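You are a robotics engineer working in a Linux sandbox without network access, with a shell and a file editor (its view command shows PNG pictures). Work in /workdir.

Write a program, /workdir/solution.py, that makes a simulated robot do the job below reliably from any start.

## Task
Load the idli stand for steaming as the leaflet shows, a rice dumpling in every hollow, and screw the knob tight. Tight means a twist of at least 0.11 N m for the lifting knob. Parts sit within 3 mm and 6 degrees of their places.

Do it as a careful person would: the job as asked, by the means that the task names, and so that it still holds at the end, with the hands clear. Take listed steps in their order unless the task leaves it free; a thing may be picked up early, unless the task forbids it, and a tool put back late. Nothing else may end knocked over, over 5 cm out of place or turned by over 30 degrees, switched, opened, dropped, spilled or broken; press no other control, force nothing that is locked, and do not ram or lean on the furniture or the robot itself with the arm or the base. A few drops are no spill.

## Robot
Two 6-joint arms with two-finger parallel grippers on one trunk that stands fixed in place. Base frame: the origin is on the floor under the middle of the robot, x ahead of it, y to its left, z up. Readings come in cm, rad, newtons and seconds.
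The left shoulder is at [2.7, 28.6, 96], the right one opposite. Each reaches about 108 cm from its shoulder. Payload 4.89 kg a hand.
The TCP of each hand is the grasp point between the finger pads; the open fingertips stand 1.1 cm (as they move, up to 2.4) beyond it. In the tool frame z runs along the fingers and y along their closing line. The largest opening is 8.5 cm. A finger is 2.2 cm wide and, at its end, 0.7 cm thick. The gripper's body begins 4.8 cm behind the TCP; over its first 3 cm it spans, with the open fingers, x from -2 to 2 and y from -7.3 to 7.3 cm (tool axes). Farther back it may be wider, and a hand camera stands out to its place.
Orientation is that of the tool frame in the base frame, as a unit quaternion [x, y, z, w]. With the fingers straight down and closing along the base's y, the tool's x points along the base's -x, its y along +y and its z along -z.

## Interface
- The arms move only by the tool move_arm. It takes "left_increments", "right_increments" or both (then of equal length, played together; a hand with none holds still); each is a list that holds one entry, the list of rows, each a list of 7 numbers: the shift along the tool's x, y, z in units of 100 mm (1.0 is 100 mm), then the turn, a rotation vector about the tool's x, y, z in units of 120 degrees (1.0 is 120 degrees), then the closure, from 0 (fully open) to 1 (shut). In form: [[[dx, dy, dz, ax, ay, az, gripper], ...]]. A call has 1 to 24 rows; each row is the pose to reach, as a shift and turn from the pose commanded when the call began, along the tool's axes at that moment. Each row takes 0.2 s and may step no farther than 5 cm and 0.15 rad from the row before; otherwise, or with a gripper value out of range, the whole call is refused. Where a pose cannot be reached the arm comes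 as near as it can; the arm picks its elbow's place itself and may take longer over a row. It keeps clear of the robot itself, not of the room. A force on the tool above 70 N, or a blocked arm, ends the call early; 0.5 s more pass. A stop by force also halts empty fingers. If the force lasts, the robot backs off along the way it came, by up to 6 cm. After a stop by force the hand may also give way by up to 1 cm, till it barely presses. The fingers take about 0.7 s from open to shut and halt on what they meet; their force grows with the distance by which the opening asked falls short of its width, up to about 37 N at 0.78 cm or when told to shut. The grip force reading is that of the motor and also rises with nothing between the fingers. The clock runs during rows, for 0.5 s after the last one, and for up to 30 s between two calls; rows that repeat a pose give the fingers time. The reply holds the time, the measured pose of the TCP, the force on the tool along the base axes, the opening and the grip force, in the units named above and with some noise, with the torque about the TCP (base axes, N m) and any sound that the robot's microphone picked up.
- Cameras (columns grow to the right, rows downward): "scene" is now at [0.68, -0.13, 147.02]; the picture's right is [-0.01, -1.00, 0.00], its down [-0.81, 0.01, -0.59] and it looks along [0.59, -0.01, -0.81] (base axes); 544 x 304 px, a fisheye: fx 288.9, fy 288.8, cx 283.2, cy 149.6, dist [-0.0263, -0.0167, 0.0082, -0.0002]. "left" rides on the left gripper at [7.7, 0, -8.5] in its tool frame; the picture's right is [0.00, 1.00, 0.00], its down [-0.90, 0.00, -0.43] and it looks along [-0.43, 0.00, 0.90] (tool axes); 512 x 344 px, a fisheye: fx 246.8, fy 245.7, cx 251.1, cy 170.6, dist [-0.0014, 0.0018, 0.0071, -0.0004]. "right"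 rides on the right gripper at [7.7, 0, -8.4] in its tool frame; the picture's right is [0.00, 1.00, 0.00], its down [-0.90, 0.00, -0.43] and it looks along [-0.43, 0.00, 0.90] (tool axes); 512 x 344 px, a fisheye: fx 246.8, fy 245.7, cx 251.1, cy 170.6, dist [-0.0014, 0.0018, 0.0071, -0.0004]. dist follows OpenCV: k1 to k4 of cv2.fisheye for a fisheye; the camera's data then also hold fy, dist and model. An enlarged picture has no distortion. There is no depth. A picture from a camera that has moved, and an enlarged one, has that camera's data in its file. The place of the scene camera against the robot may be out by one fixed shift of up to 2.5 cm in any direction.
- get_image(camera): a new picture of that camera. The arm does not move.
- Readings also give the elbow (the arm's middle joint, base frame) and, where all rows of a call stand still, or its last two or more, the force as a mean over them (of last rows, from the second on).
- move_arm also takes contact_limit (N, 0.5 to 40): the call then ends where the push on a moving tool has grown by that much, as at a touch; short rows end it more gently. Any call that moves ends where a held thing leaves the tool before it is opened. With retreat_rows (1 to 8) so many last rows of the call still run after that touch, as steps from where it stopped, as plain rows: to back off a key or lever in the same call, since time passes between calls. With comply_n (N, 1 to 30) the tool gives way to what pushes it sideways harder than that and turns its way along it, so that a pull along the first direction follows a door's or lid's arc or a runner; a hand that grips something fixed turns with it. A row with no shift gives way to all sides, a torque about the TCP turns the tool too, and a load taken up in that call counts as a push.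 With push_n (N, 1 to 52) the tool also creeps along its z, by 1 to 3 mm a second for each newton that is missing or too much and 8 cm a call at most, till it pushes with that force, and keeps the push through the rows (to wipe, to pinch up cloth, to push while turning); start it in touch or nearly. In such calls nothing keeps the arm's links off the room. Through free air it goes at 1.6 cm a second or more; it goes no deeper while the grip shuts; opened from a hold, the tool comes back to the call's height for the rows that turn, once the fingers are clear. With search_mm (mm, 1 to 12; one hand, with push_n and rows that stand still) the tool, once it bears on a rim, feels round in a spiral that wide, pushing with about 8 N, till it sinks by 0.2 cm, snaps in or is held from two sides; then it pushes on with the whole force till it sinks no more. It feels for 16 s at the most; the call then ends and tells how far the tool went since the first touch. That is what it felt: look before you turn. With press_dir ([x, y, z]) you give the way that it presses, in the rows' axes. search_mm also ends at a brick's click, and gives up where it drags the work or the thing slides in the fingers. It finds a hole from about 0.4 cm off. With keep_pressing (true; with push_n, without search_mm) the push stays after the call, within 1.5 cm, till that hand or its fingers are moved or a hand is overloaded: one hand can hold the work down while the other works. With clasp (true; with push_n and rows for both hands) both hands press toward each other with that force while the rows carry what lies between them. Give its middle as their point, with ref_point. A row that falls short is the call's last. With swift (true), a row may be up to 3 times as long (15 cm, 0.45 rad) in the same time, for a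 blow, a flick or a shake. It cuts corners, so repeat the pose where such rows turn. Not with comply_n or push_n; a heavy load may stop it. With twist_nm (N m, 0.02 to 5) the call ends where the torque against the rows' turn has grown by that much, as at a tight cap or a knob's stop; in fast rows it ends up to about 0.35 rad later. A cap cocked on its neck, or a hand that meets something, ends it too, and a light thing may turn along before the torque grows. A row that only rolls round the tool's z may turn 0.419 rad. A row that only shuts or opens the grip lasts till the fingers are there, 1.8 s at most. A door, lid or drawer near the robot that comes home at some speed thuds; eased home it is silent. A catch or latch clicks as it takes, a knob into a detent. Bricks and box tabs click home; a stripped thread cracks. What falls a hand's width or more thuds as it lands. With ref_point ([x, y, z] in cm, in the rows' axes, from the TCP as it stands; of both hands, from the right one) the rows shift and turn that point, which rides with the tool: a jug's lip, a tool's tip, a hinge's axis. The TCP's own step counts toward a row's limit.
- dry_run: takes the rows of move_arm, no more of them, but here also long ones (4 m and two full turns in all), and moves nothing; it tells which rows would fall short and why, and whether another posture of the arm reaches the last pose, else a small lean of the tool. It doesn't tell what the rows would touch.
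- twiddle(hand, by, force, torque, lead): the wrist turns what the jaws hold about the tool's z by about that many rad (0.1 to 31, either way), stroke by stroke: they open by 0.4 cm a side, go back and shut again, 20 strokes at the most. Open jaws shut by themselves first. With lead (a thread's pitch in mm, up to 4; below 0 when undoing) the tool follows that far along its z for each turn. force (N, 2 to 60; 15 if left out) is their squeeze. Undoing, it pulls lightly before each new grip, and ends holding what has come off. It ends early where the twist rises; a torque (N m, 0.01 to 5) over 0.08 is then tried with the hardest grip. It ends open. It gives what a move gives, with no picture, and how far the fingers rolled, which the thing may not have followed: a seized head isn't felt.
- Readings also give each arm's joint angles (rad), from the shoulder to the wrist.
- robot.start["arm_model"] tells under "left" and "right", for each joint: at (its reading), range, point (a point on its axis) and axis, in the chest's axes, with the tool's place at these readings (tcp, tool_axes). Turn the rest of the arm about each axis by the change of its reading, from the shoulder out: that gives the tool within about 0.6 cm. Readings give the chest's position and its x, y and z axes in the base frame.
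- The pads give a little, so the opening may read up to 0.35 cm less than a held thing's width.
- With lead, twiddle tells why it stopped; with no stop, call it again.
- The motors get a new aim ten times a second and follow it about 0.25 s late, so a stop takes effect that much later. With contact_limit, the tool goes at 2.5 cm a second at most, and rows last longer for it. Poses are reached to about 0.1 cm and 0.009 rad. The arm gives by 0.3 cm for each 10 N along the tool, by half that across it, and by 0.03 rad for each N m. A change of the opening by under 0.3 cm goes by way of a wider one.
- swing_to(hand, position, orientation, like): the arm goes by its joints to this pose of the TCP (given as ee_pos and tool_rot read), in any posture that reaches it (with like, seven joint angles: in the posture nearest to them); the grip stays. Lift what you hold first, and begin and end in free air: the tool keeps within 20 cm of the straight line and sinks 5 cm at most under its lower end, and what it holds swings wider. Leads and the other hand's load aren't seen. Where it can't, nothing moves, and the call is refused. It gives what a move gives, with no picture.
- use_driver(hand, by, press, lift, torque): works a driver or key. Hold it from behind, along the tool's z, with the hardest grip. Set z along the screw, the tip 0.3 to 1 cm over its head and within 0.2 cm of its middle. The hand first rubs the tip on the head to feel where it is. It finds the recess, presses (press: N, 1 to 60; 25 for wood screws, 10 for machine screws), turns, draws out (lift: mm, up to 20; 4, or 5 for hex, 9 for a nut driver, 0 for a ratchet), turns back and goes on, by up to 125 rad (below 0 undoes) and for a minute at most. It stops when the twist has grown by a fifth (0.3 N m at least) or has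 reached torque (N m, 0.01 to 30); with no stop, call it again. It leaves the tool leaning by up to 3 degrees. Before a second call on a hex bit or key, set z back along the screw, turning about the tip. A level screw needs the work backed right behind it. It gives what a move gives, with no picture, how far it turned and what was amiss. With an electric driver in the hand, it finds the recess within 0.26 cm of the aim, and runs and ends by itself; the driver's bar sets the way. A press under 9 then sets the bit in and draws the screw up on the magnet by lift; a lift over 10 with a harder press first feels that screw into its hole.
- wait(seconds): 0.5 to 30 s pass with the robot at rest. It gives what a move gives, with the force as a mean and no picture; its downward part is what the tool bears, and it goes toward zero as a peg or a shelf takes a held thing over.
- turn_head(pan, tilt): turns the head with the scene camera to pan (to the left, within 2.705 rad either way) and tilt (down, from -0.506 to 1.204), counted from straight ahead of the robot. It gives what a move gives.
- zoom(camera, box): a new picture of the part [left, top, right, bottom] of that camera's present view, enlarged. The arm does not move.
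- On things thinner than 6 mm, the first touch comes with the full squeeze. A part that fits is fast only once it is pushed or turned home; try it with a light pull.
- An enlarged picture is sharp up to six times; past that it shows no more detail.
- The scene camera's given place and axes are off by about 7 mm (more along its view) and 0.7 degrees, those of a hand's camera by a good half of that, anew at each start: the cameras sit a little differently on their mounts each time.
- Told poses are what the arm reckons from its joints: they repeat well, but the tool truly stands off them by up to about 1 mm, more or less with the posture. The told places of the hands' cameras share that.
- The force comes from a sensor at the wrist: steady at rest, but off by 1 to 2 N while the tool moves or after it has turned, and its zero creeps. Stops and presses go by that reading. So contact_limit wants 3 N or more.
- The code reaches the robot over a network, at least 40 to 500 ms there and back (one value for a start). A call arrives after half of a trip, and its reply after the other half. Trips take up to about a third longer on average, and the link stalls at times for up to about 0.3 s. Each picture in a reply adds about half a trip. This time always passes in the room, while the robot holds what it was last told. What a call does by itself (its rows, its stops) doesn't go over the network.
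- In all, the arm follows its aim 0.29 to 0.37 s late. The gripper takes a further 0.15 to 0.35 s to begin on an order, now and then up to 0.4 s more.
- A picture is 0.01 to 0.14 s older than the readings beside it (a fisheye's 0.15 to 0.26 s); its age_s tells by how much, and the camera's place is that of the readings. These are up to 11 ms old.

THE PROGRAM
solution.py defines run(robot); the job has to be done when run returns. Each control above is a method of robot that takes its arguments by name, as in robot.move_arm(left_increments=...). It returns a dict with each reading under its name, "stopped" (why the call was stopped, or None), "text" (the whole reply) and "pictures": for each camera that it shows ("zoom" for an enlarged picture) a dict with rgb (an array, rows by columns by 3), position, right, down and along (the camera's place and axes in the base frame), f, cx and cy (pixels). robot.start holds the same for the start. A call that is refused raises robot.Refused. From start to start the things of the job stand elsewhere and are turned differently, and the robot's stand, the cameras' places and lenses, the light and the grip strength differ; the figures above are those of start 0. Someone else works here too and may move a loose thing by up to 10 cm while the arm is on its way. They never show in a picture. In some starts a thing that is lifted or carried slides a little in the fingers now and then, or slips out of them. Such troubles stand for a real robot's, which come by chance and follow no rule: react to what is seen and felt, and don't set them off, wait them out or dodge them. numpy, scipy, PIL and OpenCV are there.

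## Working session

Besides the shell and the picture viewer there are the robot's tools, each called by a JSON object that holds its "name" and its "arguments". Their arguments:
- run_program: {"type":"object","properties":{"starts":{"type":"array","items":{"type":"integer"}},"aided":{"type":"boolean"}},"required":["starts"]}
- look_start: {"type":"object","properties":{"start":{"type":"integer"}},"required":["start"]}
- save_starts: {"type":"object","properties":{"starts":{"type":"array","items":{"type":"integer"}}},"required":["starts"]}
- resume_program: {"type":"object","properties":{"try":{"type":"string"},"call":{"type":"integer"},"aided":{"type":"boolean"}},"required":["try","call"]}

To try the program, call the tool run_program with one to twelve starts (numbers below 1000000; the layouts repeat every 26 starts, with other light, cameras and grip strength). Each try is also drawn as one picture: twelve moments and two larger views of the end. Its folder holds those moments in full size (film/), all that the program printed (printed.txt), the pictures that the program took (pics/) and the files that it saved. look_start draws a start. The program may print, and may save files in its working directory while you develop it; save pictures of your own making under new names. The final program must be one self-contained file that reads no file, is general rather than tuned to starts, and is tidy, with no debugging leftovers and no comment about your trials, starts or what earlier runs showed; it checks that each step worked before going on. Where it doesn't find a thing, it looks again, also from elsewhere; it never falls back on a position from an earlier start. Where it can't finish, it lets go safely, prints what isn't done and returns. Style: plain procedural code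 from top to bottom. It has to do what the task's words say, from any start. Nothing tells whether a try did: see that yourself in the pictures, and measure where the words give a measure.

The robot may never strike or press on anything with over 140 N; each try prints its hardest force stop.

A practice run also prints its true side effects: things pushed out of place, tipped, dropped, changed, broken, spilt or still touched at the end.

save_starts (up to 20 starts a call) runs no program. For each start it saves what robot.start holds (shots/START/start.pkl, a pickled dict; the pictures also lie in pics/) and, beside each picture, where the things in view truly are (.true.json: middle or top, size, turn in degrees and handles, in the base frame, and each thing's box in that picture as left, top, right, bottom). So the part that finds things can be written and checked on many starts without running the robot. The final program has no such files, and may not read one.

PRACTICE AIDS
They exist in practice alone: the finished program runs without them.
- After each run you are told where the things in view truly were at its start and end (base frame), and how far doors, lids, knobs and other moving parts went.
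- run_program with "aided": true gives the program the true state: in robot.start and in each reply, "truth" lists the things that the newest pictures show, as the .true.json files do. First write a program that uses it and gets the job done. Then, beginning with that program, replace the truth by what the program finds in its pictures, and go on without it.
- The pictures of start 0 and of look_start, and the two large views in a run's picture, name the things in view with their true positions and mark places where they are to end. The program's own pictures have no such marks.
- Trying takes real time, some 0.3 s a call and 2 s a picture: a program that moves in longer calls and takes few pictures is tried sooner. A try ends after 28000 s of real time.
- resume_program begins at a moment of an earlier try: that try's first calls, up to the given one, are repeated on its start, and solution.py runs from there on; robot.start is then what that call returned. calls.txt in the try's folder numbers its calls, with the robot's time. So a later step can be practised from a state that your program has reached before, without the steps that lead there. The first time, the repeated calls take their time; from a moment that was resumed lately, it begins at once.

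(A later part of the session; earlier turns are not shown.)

{"name": "run_program", "arguments": {"starts": [3000,3001,3002,3003,3004,3005,3006,3007,3008]}}

```text
start 3000: the program ran to its end; ended at 1473 s after 573 calls; force stops 0; side effects: none; picture: runs/043_start3000/film.png
truly, at the start (base frame, cm): stand foot middle [83.9, -9.4, 81.5], turned -86.0 degrees; idli plate middle [76.7, 11.0, 75.4], turned -112.0 degrees; rice dumpling middle [68.8, -20.4, 75.7], turned -106.0 degrees; rice dumpling middle [81.0, -56.6, 75.7], turned 161.0 degrees; rice dumpling middle [107.8, -38.0, 75.7], turned 147.0 degrees; brass spacer middle [81.5, -21.9, 74.9], turned -16.0 degrees; idli plate middle [78.4, 37.9, 75.4], turned 76.0 degrees; rice dumpling middle [97.2, -34.2, 75.7], turned -70.0 degrees; rice dumpling middle [72.8, -3.3, 75.7], turned -126.0 degrees; rice dumpling middle [73.4, -50.3, 75.7], turned 42.0 degrees; brass spacer middle [93.4, -27.7, 74.9], turned 41.0 degrees; idli plate middle [101.7, 26.9, 75.4], turned -36.0 degrees; rice dumpling middle [70.1, -9.8, 75.7], turned 63.0 degrees; rice dumpling middle [84.9, -40.3, 76.1], turned 25.0 degrees; rice dumpling middle [95.3, -12.9, 75.7], turned 63.0 degrees; lifting knob middle [94.2, -40.5, 75.7], turned 33.0 degrees
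truly, at the end (base frame, cm): stand foot middle [83.9, -9.2, 81.5], turned -88.0 degrees; idli plate middle [83.9, -9.2, 77.0], turned -177.0 degrees; rice dumpling middle [80.0, -11.8, 87.0], turned -157.0 degrees; rice dumpling middle [87.7, -11.4, 87.0], turned 160.0 degrees; idli plate middle [83.9, -9.2, 86.4], turned 63.0 degrees; rice dumpling middle [83.7, -5.0, 87.0], turned 156.0 degrees; brass spacer middle [83.9, -9.3, 84.0], turned 50.0 degrees; idli plate middle [83.9, -9.2, 81.7], turned -57.0 degrees; rice dumpling middle [80.1, -11.8, 77.6], turned 55.0 degrees; rice dumpling middle [80.2, -11.8, 82.3], turned 47.0 degrees; lifting knob middle [83.9, -9.2, 89.5], turned -28.0 degrees
Looking again, as the stand's foot could not be measured.
Looking again, as the fingers did not get hold of the plate.
Looking again, as the dumpling is not seen in its hollow.
Looking again, as the dumpling is not seen in its hollow.
Looking again, as the dumpling did not get down to its hollow.
Looking again, as the dumpling is not seen in its hollow.
The stand is loaded, and the knob took a twist of 0.18 N m.

start 3001: the program ran to its end; ended at 834 s after 341 calls; force stops 0; side effects: none; picture: runs/043_start3001/film.png
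truly, at the start (base frame, cm): stand foot middle [77.6, -19.4, 81.5], turned -96.0 degrees; idli plate middle [70.7, 9.1, 75.4], turned -94.0 degrees; rice dumpling middle [65.9, -19.4, 75.7], turned 67.0 degrees; rice dumpling middle [62.8, -33.7, 75.8], turned 44.0 degrees; rice dumpling middle [72.9, -46.0, 76.1], turned 161.0 degrees; brass spacer middle [82.1, -55.4, 74.9], turned 156.0 degrees; idli plate middle [77.2, 34.0, 75.4], turned 176.0 degrees; rice dumpling middle [102.0, -55.5, 75.7], turned 128.0 degrees; rice dumpling middle [62.5, -53.5, 75.7], turned 110.0 degrees; rice dumpling middle [75.7, -30.3, 75.7], turned -140.0 degrees; brass spacer middle [91.1, -26.3, 74.9], turned 163.0 degrees; idli plate middle [92.1, 14.8, 75.4], turned -87.0 degrees; rice dumpling middle [74.5, -4.0, 75.7], turned 51.0 degrees; rice dumpling middle [87.1, -31.8, 75.7], turned -4.0 degrees; rice dumpling middle [91.9, -47.5, 75.7], turned 1.0 degrees; lifting knob middle [85.6, -3.7, 75.7], turned 65.0 degrees
truly, at the end (base frame, cm): stand foot middle [77.8, -16.4, 81.5], turned -97.0 degrees; idli plate middle [77.7, -16.4, 77.0], turned -82.0 degrees; rice dumpling middle [79.3, -12.1, 77.6], turned 13.0 degrees; rice dumpling middle [79.6, -12.5, 82.3], turned -5.0 degrees; idli plate middle [77.8, -16.4, 86.4], turned 156.0 degrees; rice dumpling middle [80.5, -19.8, 87.0], turned 136.0 degrees; rice dumpling middle [79.6, -12.2, 87.0], turned 132.0 degrees; rice dumpling middle [73.2, -16.9, 87.0], turned 144.0 degrees; idli plate middle [77.8, -16.4, 81.7], turned -83.0 degrees; rice dumpling middle [73.3, -17.1, 77.6], turned 41.0 degrees; rice dumpling middle [73.4, -16.8, 82.3], turned 19.0 degrees; lifting knob middle [77.8, -16.4, 89.5], turned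 40.0 degrees
Looking again, as no hand could get at the dumpling.
The stand is loaded, and the knob took a twist of 0.17 N m.

start 3002: the program ran to its end; ended at 784 s after 289 calls; force stops 0; side effects: none; picture: runs/043_start3002/film.png
truly, at the start (base frame, cm): stand foot middle [73.4, -22.1, 81.5], turned -73.0 degrees; idli plate middle [71.2, 9.7, 75.4], turned -167.0 degrees; rice dumpling middle [70.3, -9.1, 75.7], turned 72.0 degrees; rice dumpling middle [86.0, -15.2, 75.7], turned 149.0 degrees; rice dumpling middle [68.8, -61.4, 75.7], turned -162.0 degrees; brass spacer middle [62.3, -27.5, 74.9], turned -166.0 degrees; idli plate middle [75.3, 34.7, 75.4], turned 5.0 degrees; rice dumpling middle [62.3, -40.1, 75.7], turned -6.0 degrees; rice dumpling middle [71.3, -39.0, 76.1], turned -143.0 degrees; rice dumpling middle [103.6, -46.3, 75.7], turned -160.0 degrees; idli plate middle [90.6, 4.5, 75.4], turned 91.0 degrees; rice dumpling middle [90.0, -43.6, 75.7], turned 56.0 degrees; rice dumpling middle [101.8, -40.5, 75.7], turned 94.0 degrees; rice dumpling middle [90.9, -58.8, 75.7], turned -17.0 degrees; lifting knob middle [89.3, -9.0, 75.7], turned 156.0 degrees; steel tray middle [74.5, -42.0, 74.7], turned -90.0 degrees
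truly, at the end (base frame, cm): stand foot middle [73.3, -22.1, 81.5], turned -72.0 degrees; idli plate middle [73.3, -22.2, 81.7], turned 167.0 degrees; rice dumpling middle [74.2, -17.9, 77.6], turned 19.0 degrees; rice dumpling middle [76.6, -25.3, 77.6], turned -147.0 degrees; rice dumpling middle [76.4, -25.5, 87.0], turned -135.0 degrees; idli plate middle [73.3, -22.2, 86.4], turned -75.0 degrees; rice dumpling middle [69.0, -23.7, 77.6], turned -129.0 degrees; rice dumpling middle [74.5, -18.0, 87.0], turned -117.0 degrees; brass spacer middle [73.3, -22.2, 84.0], turned -17.0 degrees; idli plate middle [73.3, -22.2, 77.0], turned 48.0 degrees; rice dumpling middle [69.0, -23.7, 82.3], turned 109.0 degrees; rice dumpling middle [69.1, -23.4, 87.0], turned 7.0 degrees; lifting knob middle [73.3, -22.1, 89.5], turned 120.0 degrees
The stand is loaded, and the knob took a twist of 0.18 N m.

start 3003: the program ran to its end; ended at 853 s after 331 calls; force stops 0; side effects: none; picture: runs/043_start3003/film.png
truly, at the start (base frame, cm): stand foot middle [86.2, -15.2, 81.5], turned 91.0 degrees; idli plate middle [69.7, -14.7, 75.4], turned -179.0 degrees; rice dumpling middle [88.8, -32.0, 75.7], turned 3.0 degrees; rice dumpling middle [77.3, -56.6, 75.7], turned 90.0 degrees; rice dumpling middle [69.6, -35.7, 76.1], turned 153.0 degrees; brass spacer middle [63.6, -28.3, 74.9], turned -110.0 degrees; idli plate middle [70.5, 30.7, 75.4], turned -16.0 degrees; rice dumpling middle [79.8, -34.8, 76.1], turned 12.0 degrees; rice dumpling middle [63.9, -52.8, 75.7], turned -65.0 degrees; brass spacer middle [89.7, -25.1, 74.9], turned -143.0 degrees; idli plate middle [88.9, 3.1, 75.4], turned -165.0 degrees; rice dumpling middle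 [63.5, -42.3, 75.7], turned 164.0 degrees; rice dumpling middle [101.9, -53.4, 75.7], turned -79.0 degrees; rice dumpling middle [79.3, -26.6, 75.7], turned 111.0 degrees; lifting knob middle [94.9, -35.2, 75.7], turned -45.0 degrees; steel tray middle [75.2, -41.8, 74.7], turned -89.0 degrees
truly, at the end (base frame, cm): stand foot middle [86.4, -15.2, 81.5], turned 93.0 degrees; idli plate middle [86.4, -15.3, 77.0], turned 177.0 degrees; rice dumpling middle [86.8, -11.0, 87.0], turned 147.0 degrees; idli plate middle [86.4, -15.3, 86.4], turned -65.0 degrees; rice dumpling middle [82.3, -17.5, 77.6], turned 104.0 degrees; rice dumpling middle [82.4, -17.3, 87.0], turned -64.0 degrees; rice dumpling middle [82.2, -17.3, 82.3], turned 179.0 degrees; idli plate middle [86.4, -15.3, 81.7], turned 176.0 degrees; rice dumpling middle [90.0, -18.0, 87.0], turned -61.0 degrees; lifting knob middle [86.4, -15.2, 89.5], turned -74.0 degrees
The stand is loaded, and the knob took a twist of 0.19 N m.

start 3004: the program ran to its end; ended at 772 s after 405 calls; force stops 0; side effects: none; picture: runs/043_start3004/film.png
truly, at the start (base frame, cm): stand foot middle [78.6, -20.1, 81.5], turned -11.0 degrees; idli plate middle [70.3, 1.1, 75.4], turned -91.0 degrees; rice dumpling middle [71.3, -43.2, 76.1], turned -163.0 degrees; rice dumpling middle [68.9, -54.3, 76.1], turned -105.0 degrees; rice dumpling middle [94.5, -31.1, 75.7], turned -143.0 degrees; brass spacer middle [72.6, -31.5, 74.9], turned 112.0 degrees; idli plate middle [91.1, 25.1, 75.4], turned 79.0 degrees; rice dumpling middle [94.8, -44.8, 75.7], turned 86.0 degrees; rice dumpling middle [88.1, -64.0, 75.7], turned 91.0 degrees; rice dumpling middle [65.8, -31.7, 75.7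], turned -47.0 degrees; brass spacer middle [104.4, -41.6, 74.9], turned 102.0 degrees; idli plate middle [89.2, -0.9, 75.4], turned 96.0 degrees; rice dumpling middle [90.7, -16.0, 75.7], turned 46.0 degrees; rice dumpling middle [94.9, -53.5, 75.7], turned -134.0 degrees; rice dumpling middle [66.4, -23.8, 75.7], turned -40.0 degrees; lifting knob middle [104.7, -46.8, 75.7], turned -80.0 degrees
truly, at the end (base frame, cm): stand foot middle [78.6, -20.1, 81.5], turned -11.0 degrees; idli plate middle [78.6, -20.1, 81.7], turned -69.0 degrees; rice dumpling middle [79.1, -15.8, 82.3], turned -179.0 degrees; rice dumpling middle [68.9, -54.3, 76.1], turned -105.0 degrees; rice dumpling middle [81.8, -23.0, 82.3], turned -172.0 degrees; brass spacer middle [78.3, -27.6, 75.0], turned 77.0 degrees; idli plate middle [91.1, 25.1, 75.4], turned 79.0 degrees; rice dumpling middle [74.4, -21.8, 82.3], turned 105.0 degrees; rice dumpling middle [88.1, -64.0, 75.7], turned 91.0 degrees; rice dumpling middle [74.4, -21.9, 77.6], turned -34.0 degrees; brass spacer middle [78.6, -20.1, 79.3], turned 140.0 degrees; idli plate middle [78.7, -20.1, 77.0], turned 51.0 degrees; rice dumpling middle [79.3, -15.7, 77.6], turned 7.0 degrees; rice dumpling middle [94.9, -53.5, 75.7], turned -134.0 degrees; lifting knob middle [104.7, -46.8, 75.7], turned -80.0 degrees
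Looking again, as the spacer slipped out of the fingers.
Looking again, as the dumpling did not get down to its hollow.
Looking again, as no spacer was found.
Looking again, as no spacer was found.
Looking again, as no spacer was found.
Looking again, as no spacer was found.
Looking again, as no spacer was found.
Looking again, as no spacer was found.
Looking again, as no spacer was found.
Not done, as no spacer was found. The knob is not tight, and the stand holds 2 of 3 plates, 6 of 9 dumplings, 1 of 2 spacers, 0 of 1 knobs.

start 3005: the program ran to its end; ended at 820 s after 334 calls; force stops 0; side effects: none; picture: runs/043_start3005/film.png
truly, at the start (base frame, cm): stand foot middle [85.4, -6.4, 81.5], turned -89.0 degrees; idli plate middle [80.2, 11.6, 75.4], turned -87.0 degrees; rice dumpling middle [97.4, -31.5, 75.7], turned -57.0 degrees; rice dumpling middle [91.4, -33.0, 75.7], turned -79.0 degrees; rice dumpling middle [70.3, -9.3, 75.7], turned 155.0 degrees; brass spacer middle [72.0, -2.8, 74.9], turned 48.0 degrees; idli plate middle [75.5, 36.4, 75.4], turned 64.0 degrees; rice dumpling middle [78.3, -21.2, 75.7], turned 159.0 degrees; rice dumpling middle [95.4, -7.5, 75.7], turned -59.0 degrees; rice dumpling middle [85.8, -20.9, 75.7], turned -51.0 degrees; brass spacer middle [69.7, -18.9, 74.9], turned -137.0 degrees; idli plate middle [99.3, 30.7, 75.4], turned -177.0 degrees; rice dumpling middle [93.1, -53.5, 75.7], turned -161.0 degrees; rice dumpling middle [96.0, -14.7, 75.7], turned -115.0 degrees; rice dumpling middle [105.1, -42.9, 75.7], turned -161.0 degrees; lifting knob middle [97.2, -42.3, 75.7], turned -4.0 degrees
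truly, at the end (base frame, cm): stand foot middle [75.5, -3.5, 81.5], turned -90.0 degrees; idli plate middle [75.5, -3.6, 77.0], turned -72.0 degrees; rice dumpling middle [71.4, -4.8, 82.3], turned -41.0 degrees; rice dumpling middle [78.7, -6.7, 82.3], turned -107.0 degrees; rice dumpling middle [71.2, -5.0, 77.6], turned 156.0 degrees; brass spacer middle [75.5, -3.6, 79.3], turned 40.0 degrees; idli plate middle [75.5, -3.6, 86.4], turned 47.0 degrees; rice dumpling middle [76.4, 0.7, 82.3], turned 116.0 degrees; rice dumpling middle [71.4, -5.1, 87.0], turned -52.0 degrees; brass spacer middle [75.5, -3.6, 84.0], turned -132.0 degrees; idli plate middle [75.5, -3.5, 81.7], turned 167.0 degrees; rice dumpling middle [78.7, -6.7, 87.0], turned -141.0 degrees; rice dumpling middle [76.5, 0.7, 77.6], turned -159.0 degrees; rice dumpling middle [76.4, 0.8, 87.0], turned -114.0 degrees; lifting knob middle [75.5, -3.5, 89.5], turned -4.0 degrees
Looking again, as no hand could get at the dumpling.
Looking again, as the knob is not seen on the rod.
The stand is loaded, and the knob took a twist of 0.17 N m.

start 3006: the program ran to its end; ended at 999 s after 386 calls; force stops 0; side effects: none; picture: runs/043_start3006/film.png
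truly, at the start (base frame, cm): stand foot middle [77.0, -6.1, 81.5], turned -5.0 degrees; idli plate middle [69.2, 10.2, 75.4], turned -90.0 degrees; rice dumpling middle [91.9, -37.6, 75.7], turned 35.0 degrees; rice dumpling middle [86.2, -47.2, 75.7], turned 107.0 degrees; rice dumpling middle [71.9, -51.5, 75.7], turned -18.0 degrees; brass spacer middle [90.8, -31.4, 74.9], turned 41.0 degrees; idli plate middle [67.3, 34.0, 75.4], turned 148.0 degrees; rice dumpling middle [90.7, -10.2, 75.7], turned -48.0 degrees; rice dumpling middle [79.1, -17.3, 75.7], turned 40.0 degrees; rice dumpling middle [86.4, -41.4, 75.7], turned -10.0 degrees; brass spacer middle [79.3, -23.5, 74.9], turned -76.0 degrees; idli plate middle [88.4, 21.5, 75.4], turned -96.0 degrees; rice dumpling middle [72.0, -57.6, 75.7], turned 116.0 degrees; rice dumpling middle [72.3, -18.4, 75.7], turned 129.0 degrees; rice dumpling middle [62.7, -17.0, 75.7], turned -146.0 degrees; lifting knob middle [110.5, -30.3, 75.7], turned 125.0 degrees
truly, at the end (base frame, cm): stand foot middle [77.0, -6.1, 81.5], turned -5.0 degrees; idli plate middle [77.0, -6.0, 77.0], turned -64.0 degrees; rice dumpling middle [77.4, -1.6, 87.0], turned 153.0 degrees; rice dumpling middle [80.6, -8.6, 87.0], turned 44.0 degrees; idli plate middle [77.0, -6.1, 86.4], turned 174.0 degrees; rice dumpling middle [72.9, -8.1, 77.6], turned -46.0 degrees; rice dumpling middle [77.3, -1.5, 77.6], turned -34.0 degrees; rice dumpling middle [73.1, -7.9, 82.3], turned 24.0 degrees; idli plate middle [77.0, -6.1, 81.7], turned -65.0 degrees; rice dumpling middle [73.0, -7.7, 87.0], turned 157.0 degrees; rice dumpling middle [77.4, -1.6, 82.3], turned 176.0 degrees; lifting knob middle [77.0, -6.1, 89.5], turned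 25.0 degrees
Looking again, as the knob slipped out of the fingers.
The stand is loaded, and the knob took a twist of 0.18 N m.

start 3007: the program ran to its end; ended at 829 s after 344 calls; force stops 0; side effects: none; picture: runs/043_start3007/film.png
truly, at the start (base frame, cm): stand foot middle [91.4, -21.2, 81.5], turned -93.0 degrees; idli plate middle [70.5, 8.7, 75.4], turned 96.0 degrees; rice dumpling middle [98.7, -35.4, 75.7], turned -150.0 degrees; rice dumpling middle [64.8, -56.4, 75.7], turned -102.0 degrees; rice dumpling middle [61.8, -44.9, 75.7], turned -24.0 degrees; brass spacer middle [77.9, -18.3, 74.9], turned -175.0 degrees; idli plate middle [74.1, 32.6, 75.4], turned -80.0 degrees; rice dumpling middle [70.7, -5.2, 75.7], turned -123.0 degrees; rice dumpling middle [71.2, -12.0, 75.7], turned 146.0 degrees; rice dumpling middle [92.0, -58.0, 75.7], turned 119.0 degrees; brass spacer middle [87.7, -11.5, 74.9], turned 76.0 degrees; idli plate middle [89.4, 5.0, 75.4], turned -177.0 degrees; rice dumpling middle [78.3, -60.4, 75.7], turned 62.0 degrees; rice dumpling middle [71.8, -21.8, 75.7], turned -103.0 degrees; rice dumpling middle [81.0, -11.7, 75.7], turned -11.0 degrees; lifting knob middle [96.2, -46.6, 75.7], turned 134.0 degrees
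truly, at the end (base frame, cm): stand foot middle [88.4, -22.1, 81.5], turned -94.0 degrees; idli plate middle [88.4, -22.1, 81.7], turned 44.0 degrees; rice dumpling middle [84.0, -23.1, 87.0], turned -70.0 degrees; rice dumpling middle [84.0, -23.2, 82.3], turned -1.0 degrees; brass spacer middle [88.4, -22.1, 84.0], turned 179.0 degrees; idli plate middle [88.4, -22.1, 86.4], turned -76.0 degrees; rice dumpling middle [89.6, -17.7, 82.3], turned 177.0 degrees; rice dumpling middle [91.5, -25.1, 82.3], turned 96.0 degrees; rice dumpling middle [91.5, -25.3, 87.0], turned 142.0 degrees; brass spacer middle [88.5, -22.0, 79.3], turned 144.0 degrees; idli plate middle [88.4, -22.1, 77.0], turned 165.0 degrees; rice dumpling middle [89.7, -17.9, 87.0], turned 115.0 degrees; rice dumpling middle [84.0, -23.0, 77.6], turned -105.0 degrees; rice dumpling middle [91.5, -25.4, 77.6], turned 45.0 degrees; lifting knob middle [88.4, -22.1, 89.5], turned 117.0 degrees
Looking again, as the fingers did not get hold of the plate.
The stand is loaded, and the knob took a twist of 0.17 N m.

start 3008: the program ran to its end; ended at 894 s after 367 calls; force stops 0; side effects: none; picture: runs/043_start3008/film.png
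truly, at the start (base frame, cm): stand foot middle [87.4, -14.8, 81.5], turned 105.0 degrees; idli plate middle [75.3, 4.0, 75.4], turned -83.0 degrees; rice dumpling middle [68.1, -56.0, 75.7], turned -21.0 degrees; rice dumpling middle [91.8, -28.1, 75.7], turned 69.0 degrees; rice dumpling middle [61.3, -33.6, 75.7], turned 96.0 degrees; brass spacer middle [76.9, -21.7, 74.9], turned 154.0 degrees; idli plate middle [74.2, 26.3, 75.4], turned 148.0 degrees; rice dumpling middle [93.2, -56.8, 75.7], turned 53.0 degrees; rice dumpling middle [77.1, -40.2, 76.1], turned 17.0 degrees; rice dumpling middle [69.7, -18.7, 75.7], turned -59.0 degrees; brass spacer middle [100.5, -44.2, 74.9], turned -50.0 degrees; idli plate middle [98.3, 24.8, 75.4], turned -9.0 degrees; rice dumpling middle [68.7, -25.1, 75.7], turned 157.0 degrees; rice dumpling middle [94.9, -39.4, 75.7], turned -61.0 degrees; rice dumpling middle [88.5, -35.6, 75.7], turned -113.0 degrees; lifting knob middle [101.7, -51.4, 75.7], turned 140.0 degrees
truly, at the end (base frame, cm): stand foot middle [87.4, -14.8, 81.5], turned 105.0 degrees; idli plate middle [87.4, -14.8, 77.0], turned -72.0 degrees; rice dumpling middle [83.1, -15.9, 87.0], turned 40.0 degrees; rice dumpling middle [88.4, -10.4, 87.0], turned 136.0 degrees; brass spacer middle [87.5, -14.8, 79.3], turned 167.0 degrees; idli plate middle [87.4, -14.8, 86.4], turned 166.0 degrees; rice dumpling middle [90.6, -18.0, 87.0], turned 75.0 degrees; rice dumpling middle [83.2, -16.2, 82.3], turned 37.0 degrees; rice dumpling middle [90.6, -17.6, 77.6], turned 0.0 degrees; idli plate middle [87.5, -14.8, 81.7], turned -72.0 degrees; rice dumpling middle [88.4, -10.3, 82.3], turned 107.0 degrees; rice dumpling middle [83.1, -16.0, 77.6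], turned -99.0 degrees; lifting knob middle [87.4, -14.8, 89.5], turned 123.0 degrees
Looking again, as the fingers did not get hold of the plate.
Looking again, as the plate slipped out of the fingers.
The stand is loaded, and the knob took a twist of 0.18 N m.
```

```bash
cd /workdir && ls && wc -l src/*.py solution.py && cat runs/043_start3004/printed.txt
```

```text
build.py
core.py
dev.py
dev_collect.py
dev_drop.py
dev_first.py
dev_lean.py
dev_place.py
dev_right.py
dev_search.py
dev_slip.py
dev_step.py
dev_tq.py
dev_trace.py
dig.py
ds.py
lay.pkl
layouts.py
lib0.py
lint.py
logs.py
mont.py
mounts.pkl
mounts_f.pkl
pics
runs
shots
solution.py
src
start0
sub.py
t_bundle.py
t_cal.py
t_cal2.py
t_col.py
t_draw.py
t_end.py
t_find.py
t_first.py
t_first2.py
t_first3.py
t_first4.py
t_first5.py
t_fit.py
t_geo.py
t_knob.py
t_knob2.py
t_lay.py
t_lean.py
t_lean2.py
t_lie.py
t_lie2.py
t_lie3.py
t_meas.py
t_miss.py
t_occ.py
t_pics.py
t_plan.py
t_plan2.py
t_right.py
t_rightsim.py
t_rod.py
t_rodtip.py
t_show.py
t_slide.py
t_slips.py
t_truth.py
t_yaw.py
t_yawplan.py
trace.txt
   111 src/a_head.py
   155 src/b_arm.py
   183 src/c_see.py
   177 src/d_find.py
   203 src/e_plan.py
   253 src/f_look.py
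   415 src/g_work.py
  1509 solution.py
  3006 total
Looking again, as the spacer slipped out of the fingers.
Looking again, as the dumpling did not get down to its hollow.
Looking again, as no spacer was found.
Looking again, as no spacer was found.
Looking again, as no spacer was found.
Looking again, as no spacer was found.
Looking again, as no spacer was found.
Looking again, as no spacer was found.
Looking again, as no spacer was found.
Not done, as no spacer was found. The knob is not tight, and the stand holds 2 of 3 plates, 6 of 9 dumplings, 1 of 2 spacers, 0 of 1 knobs.
```

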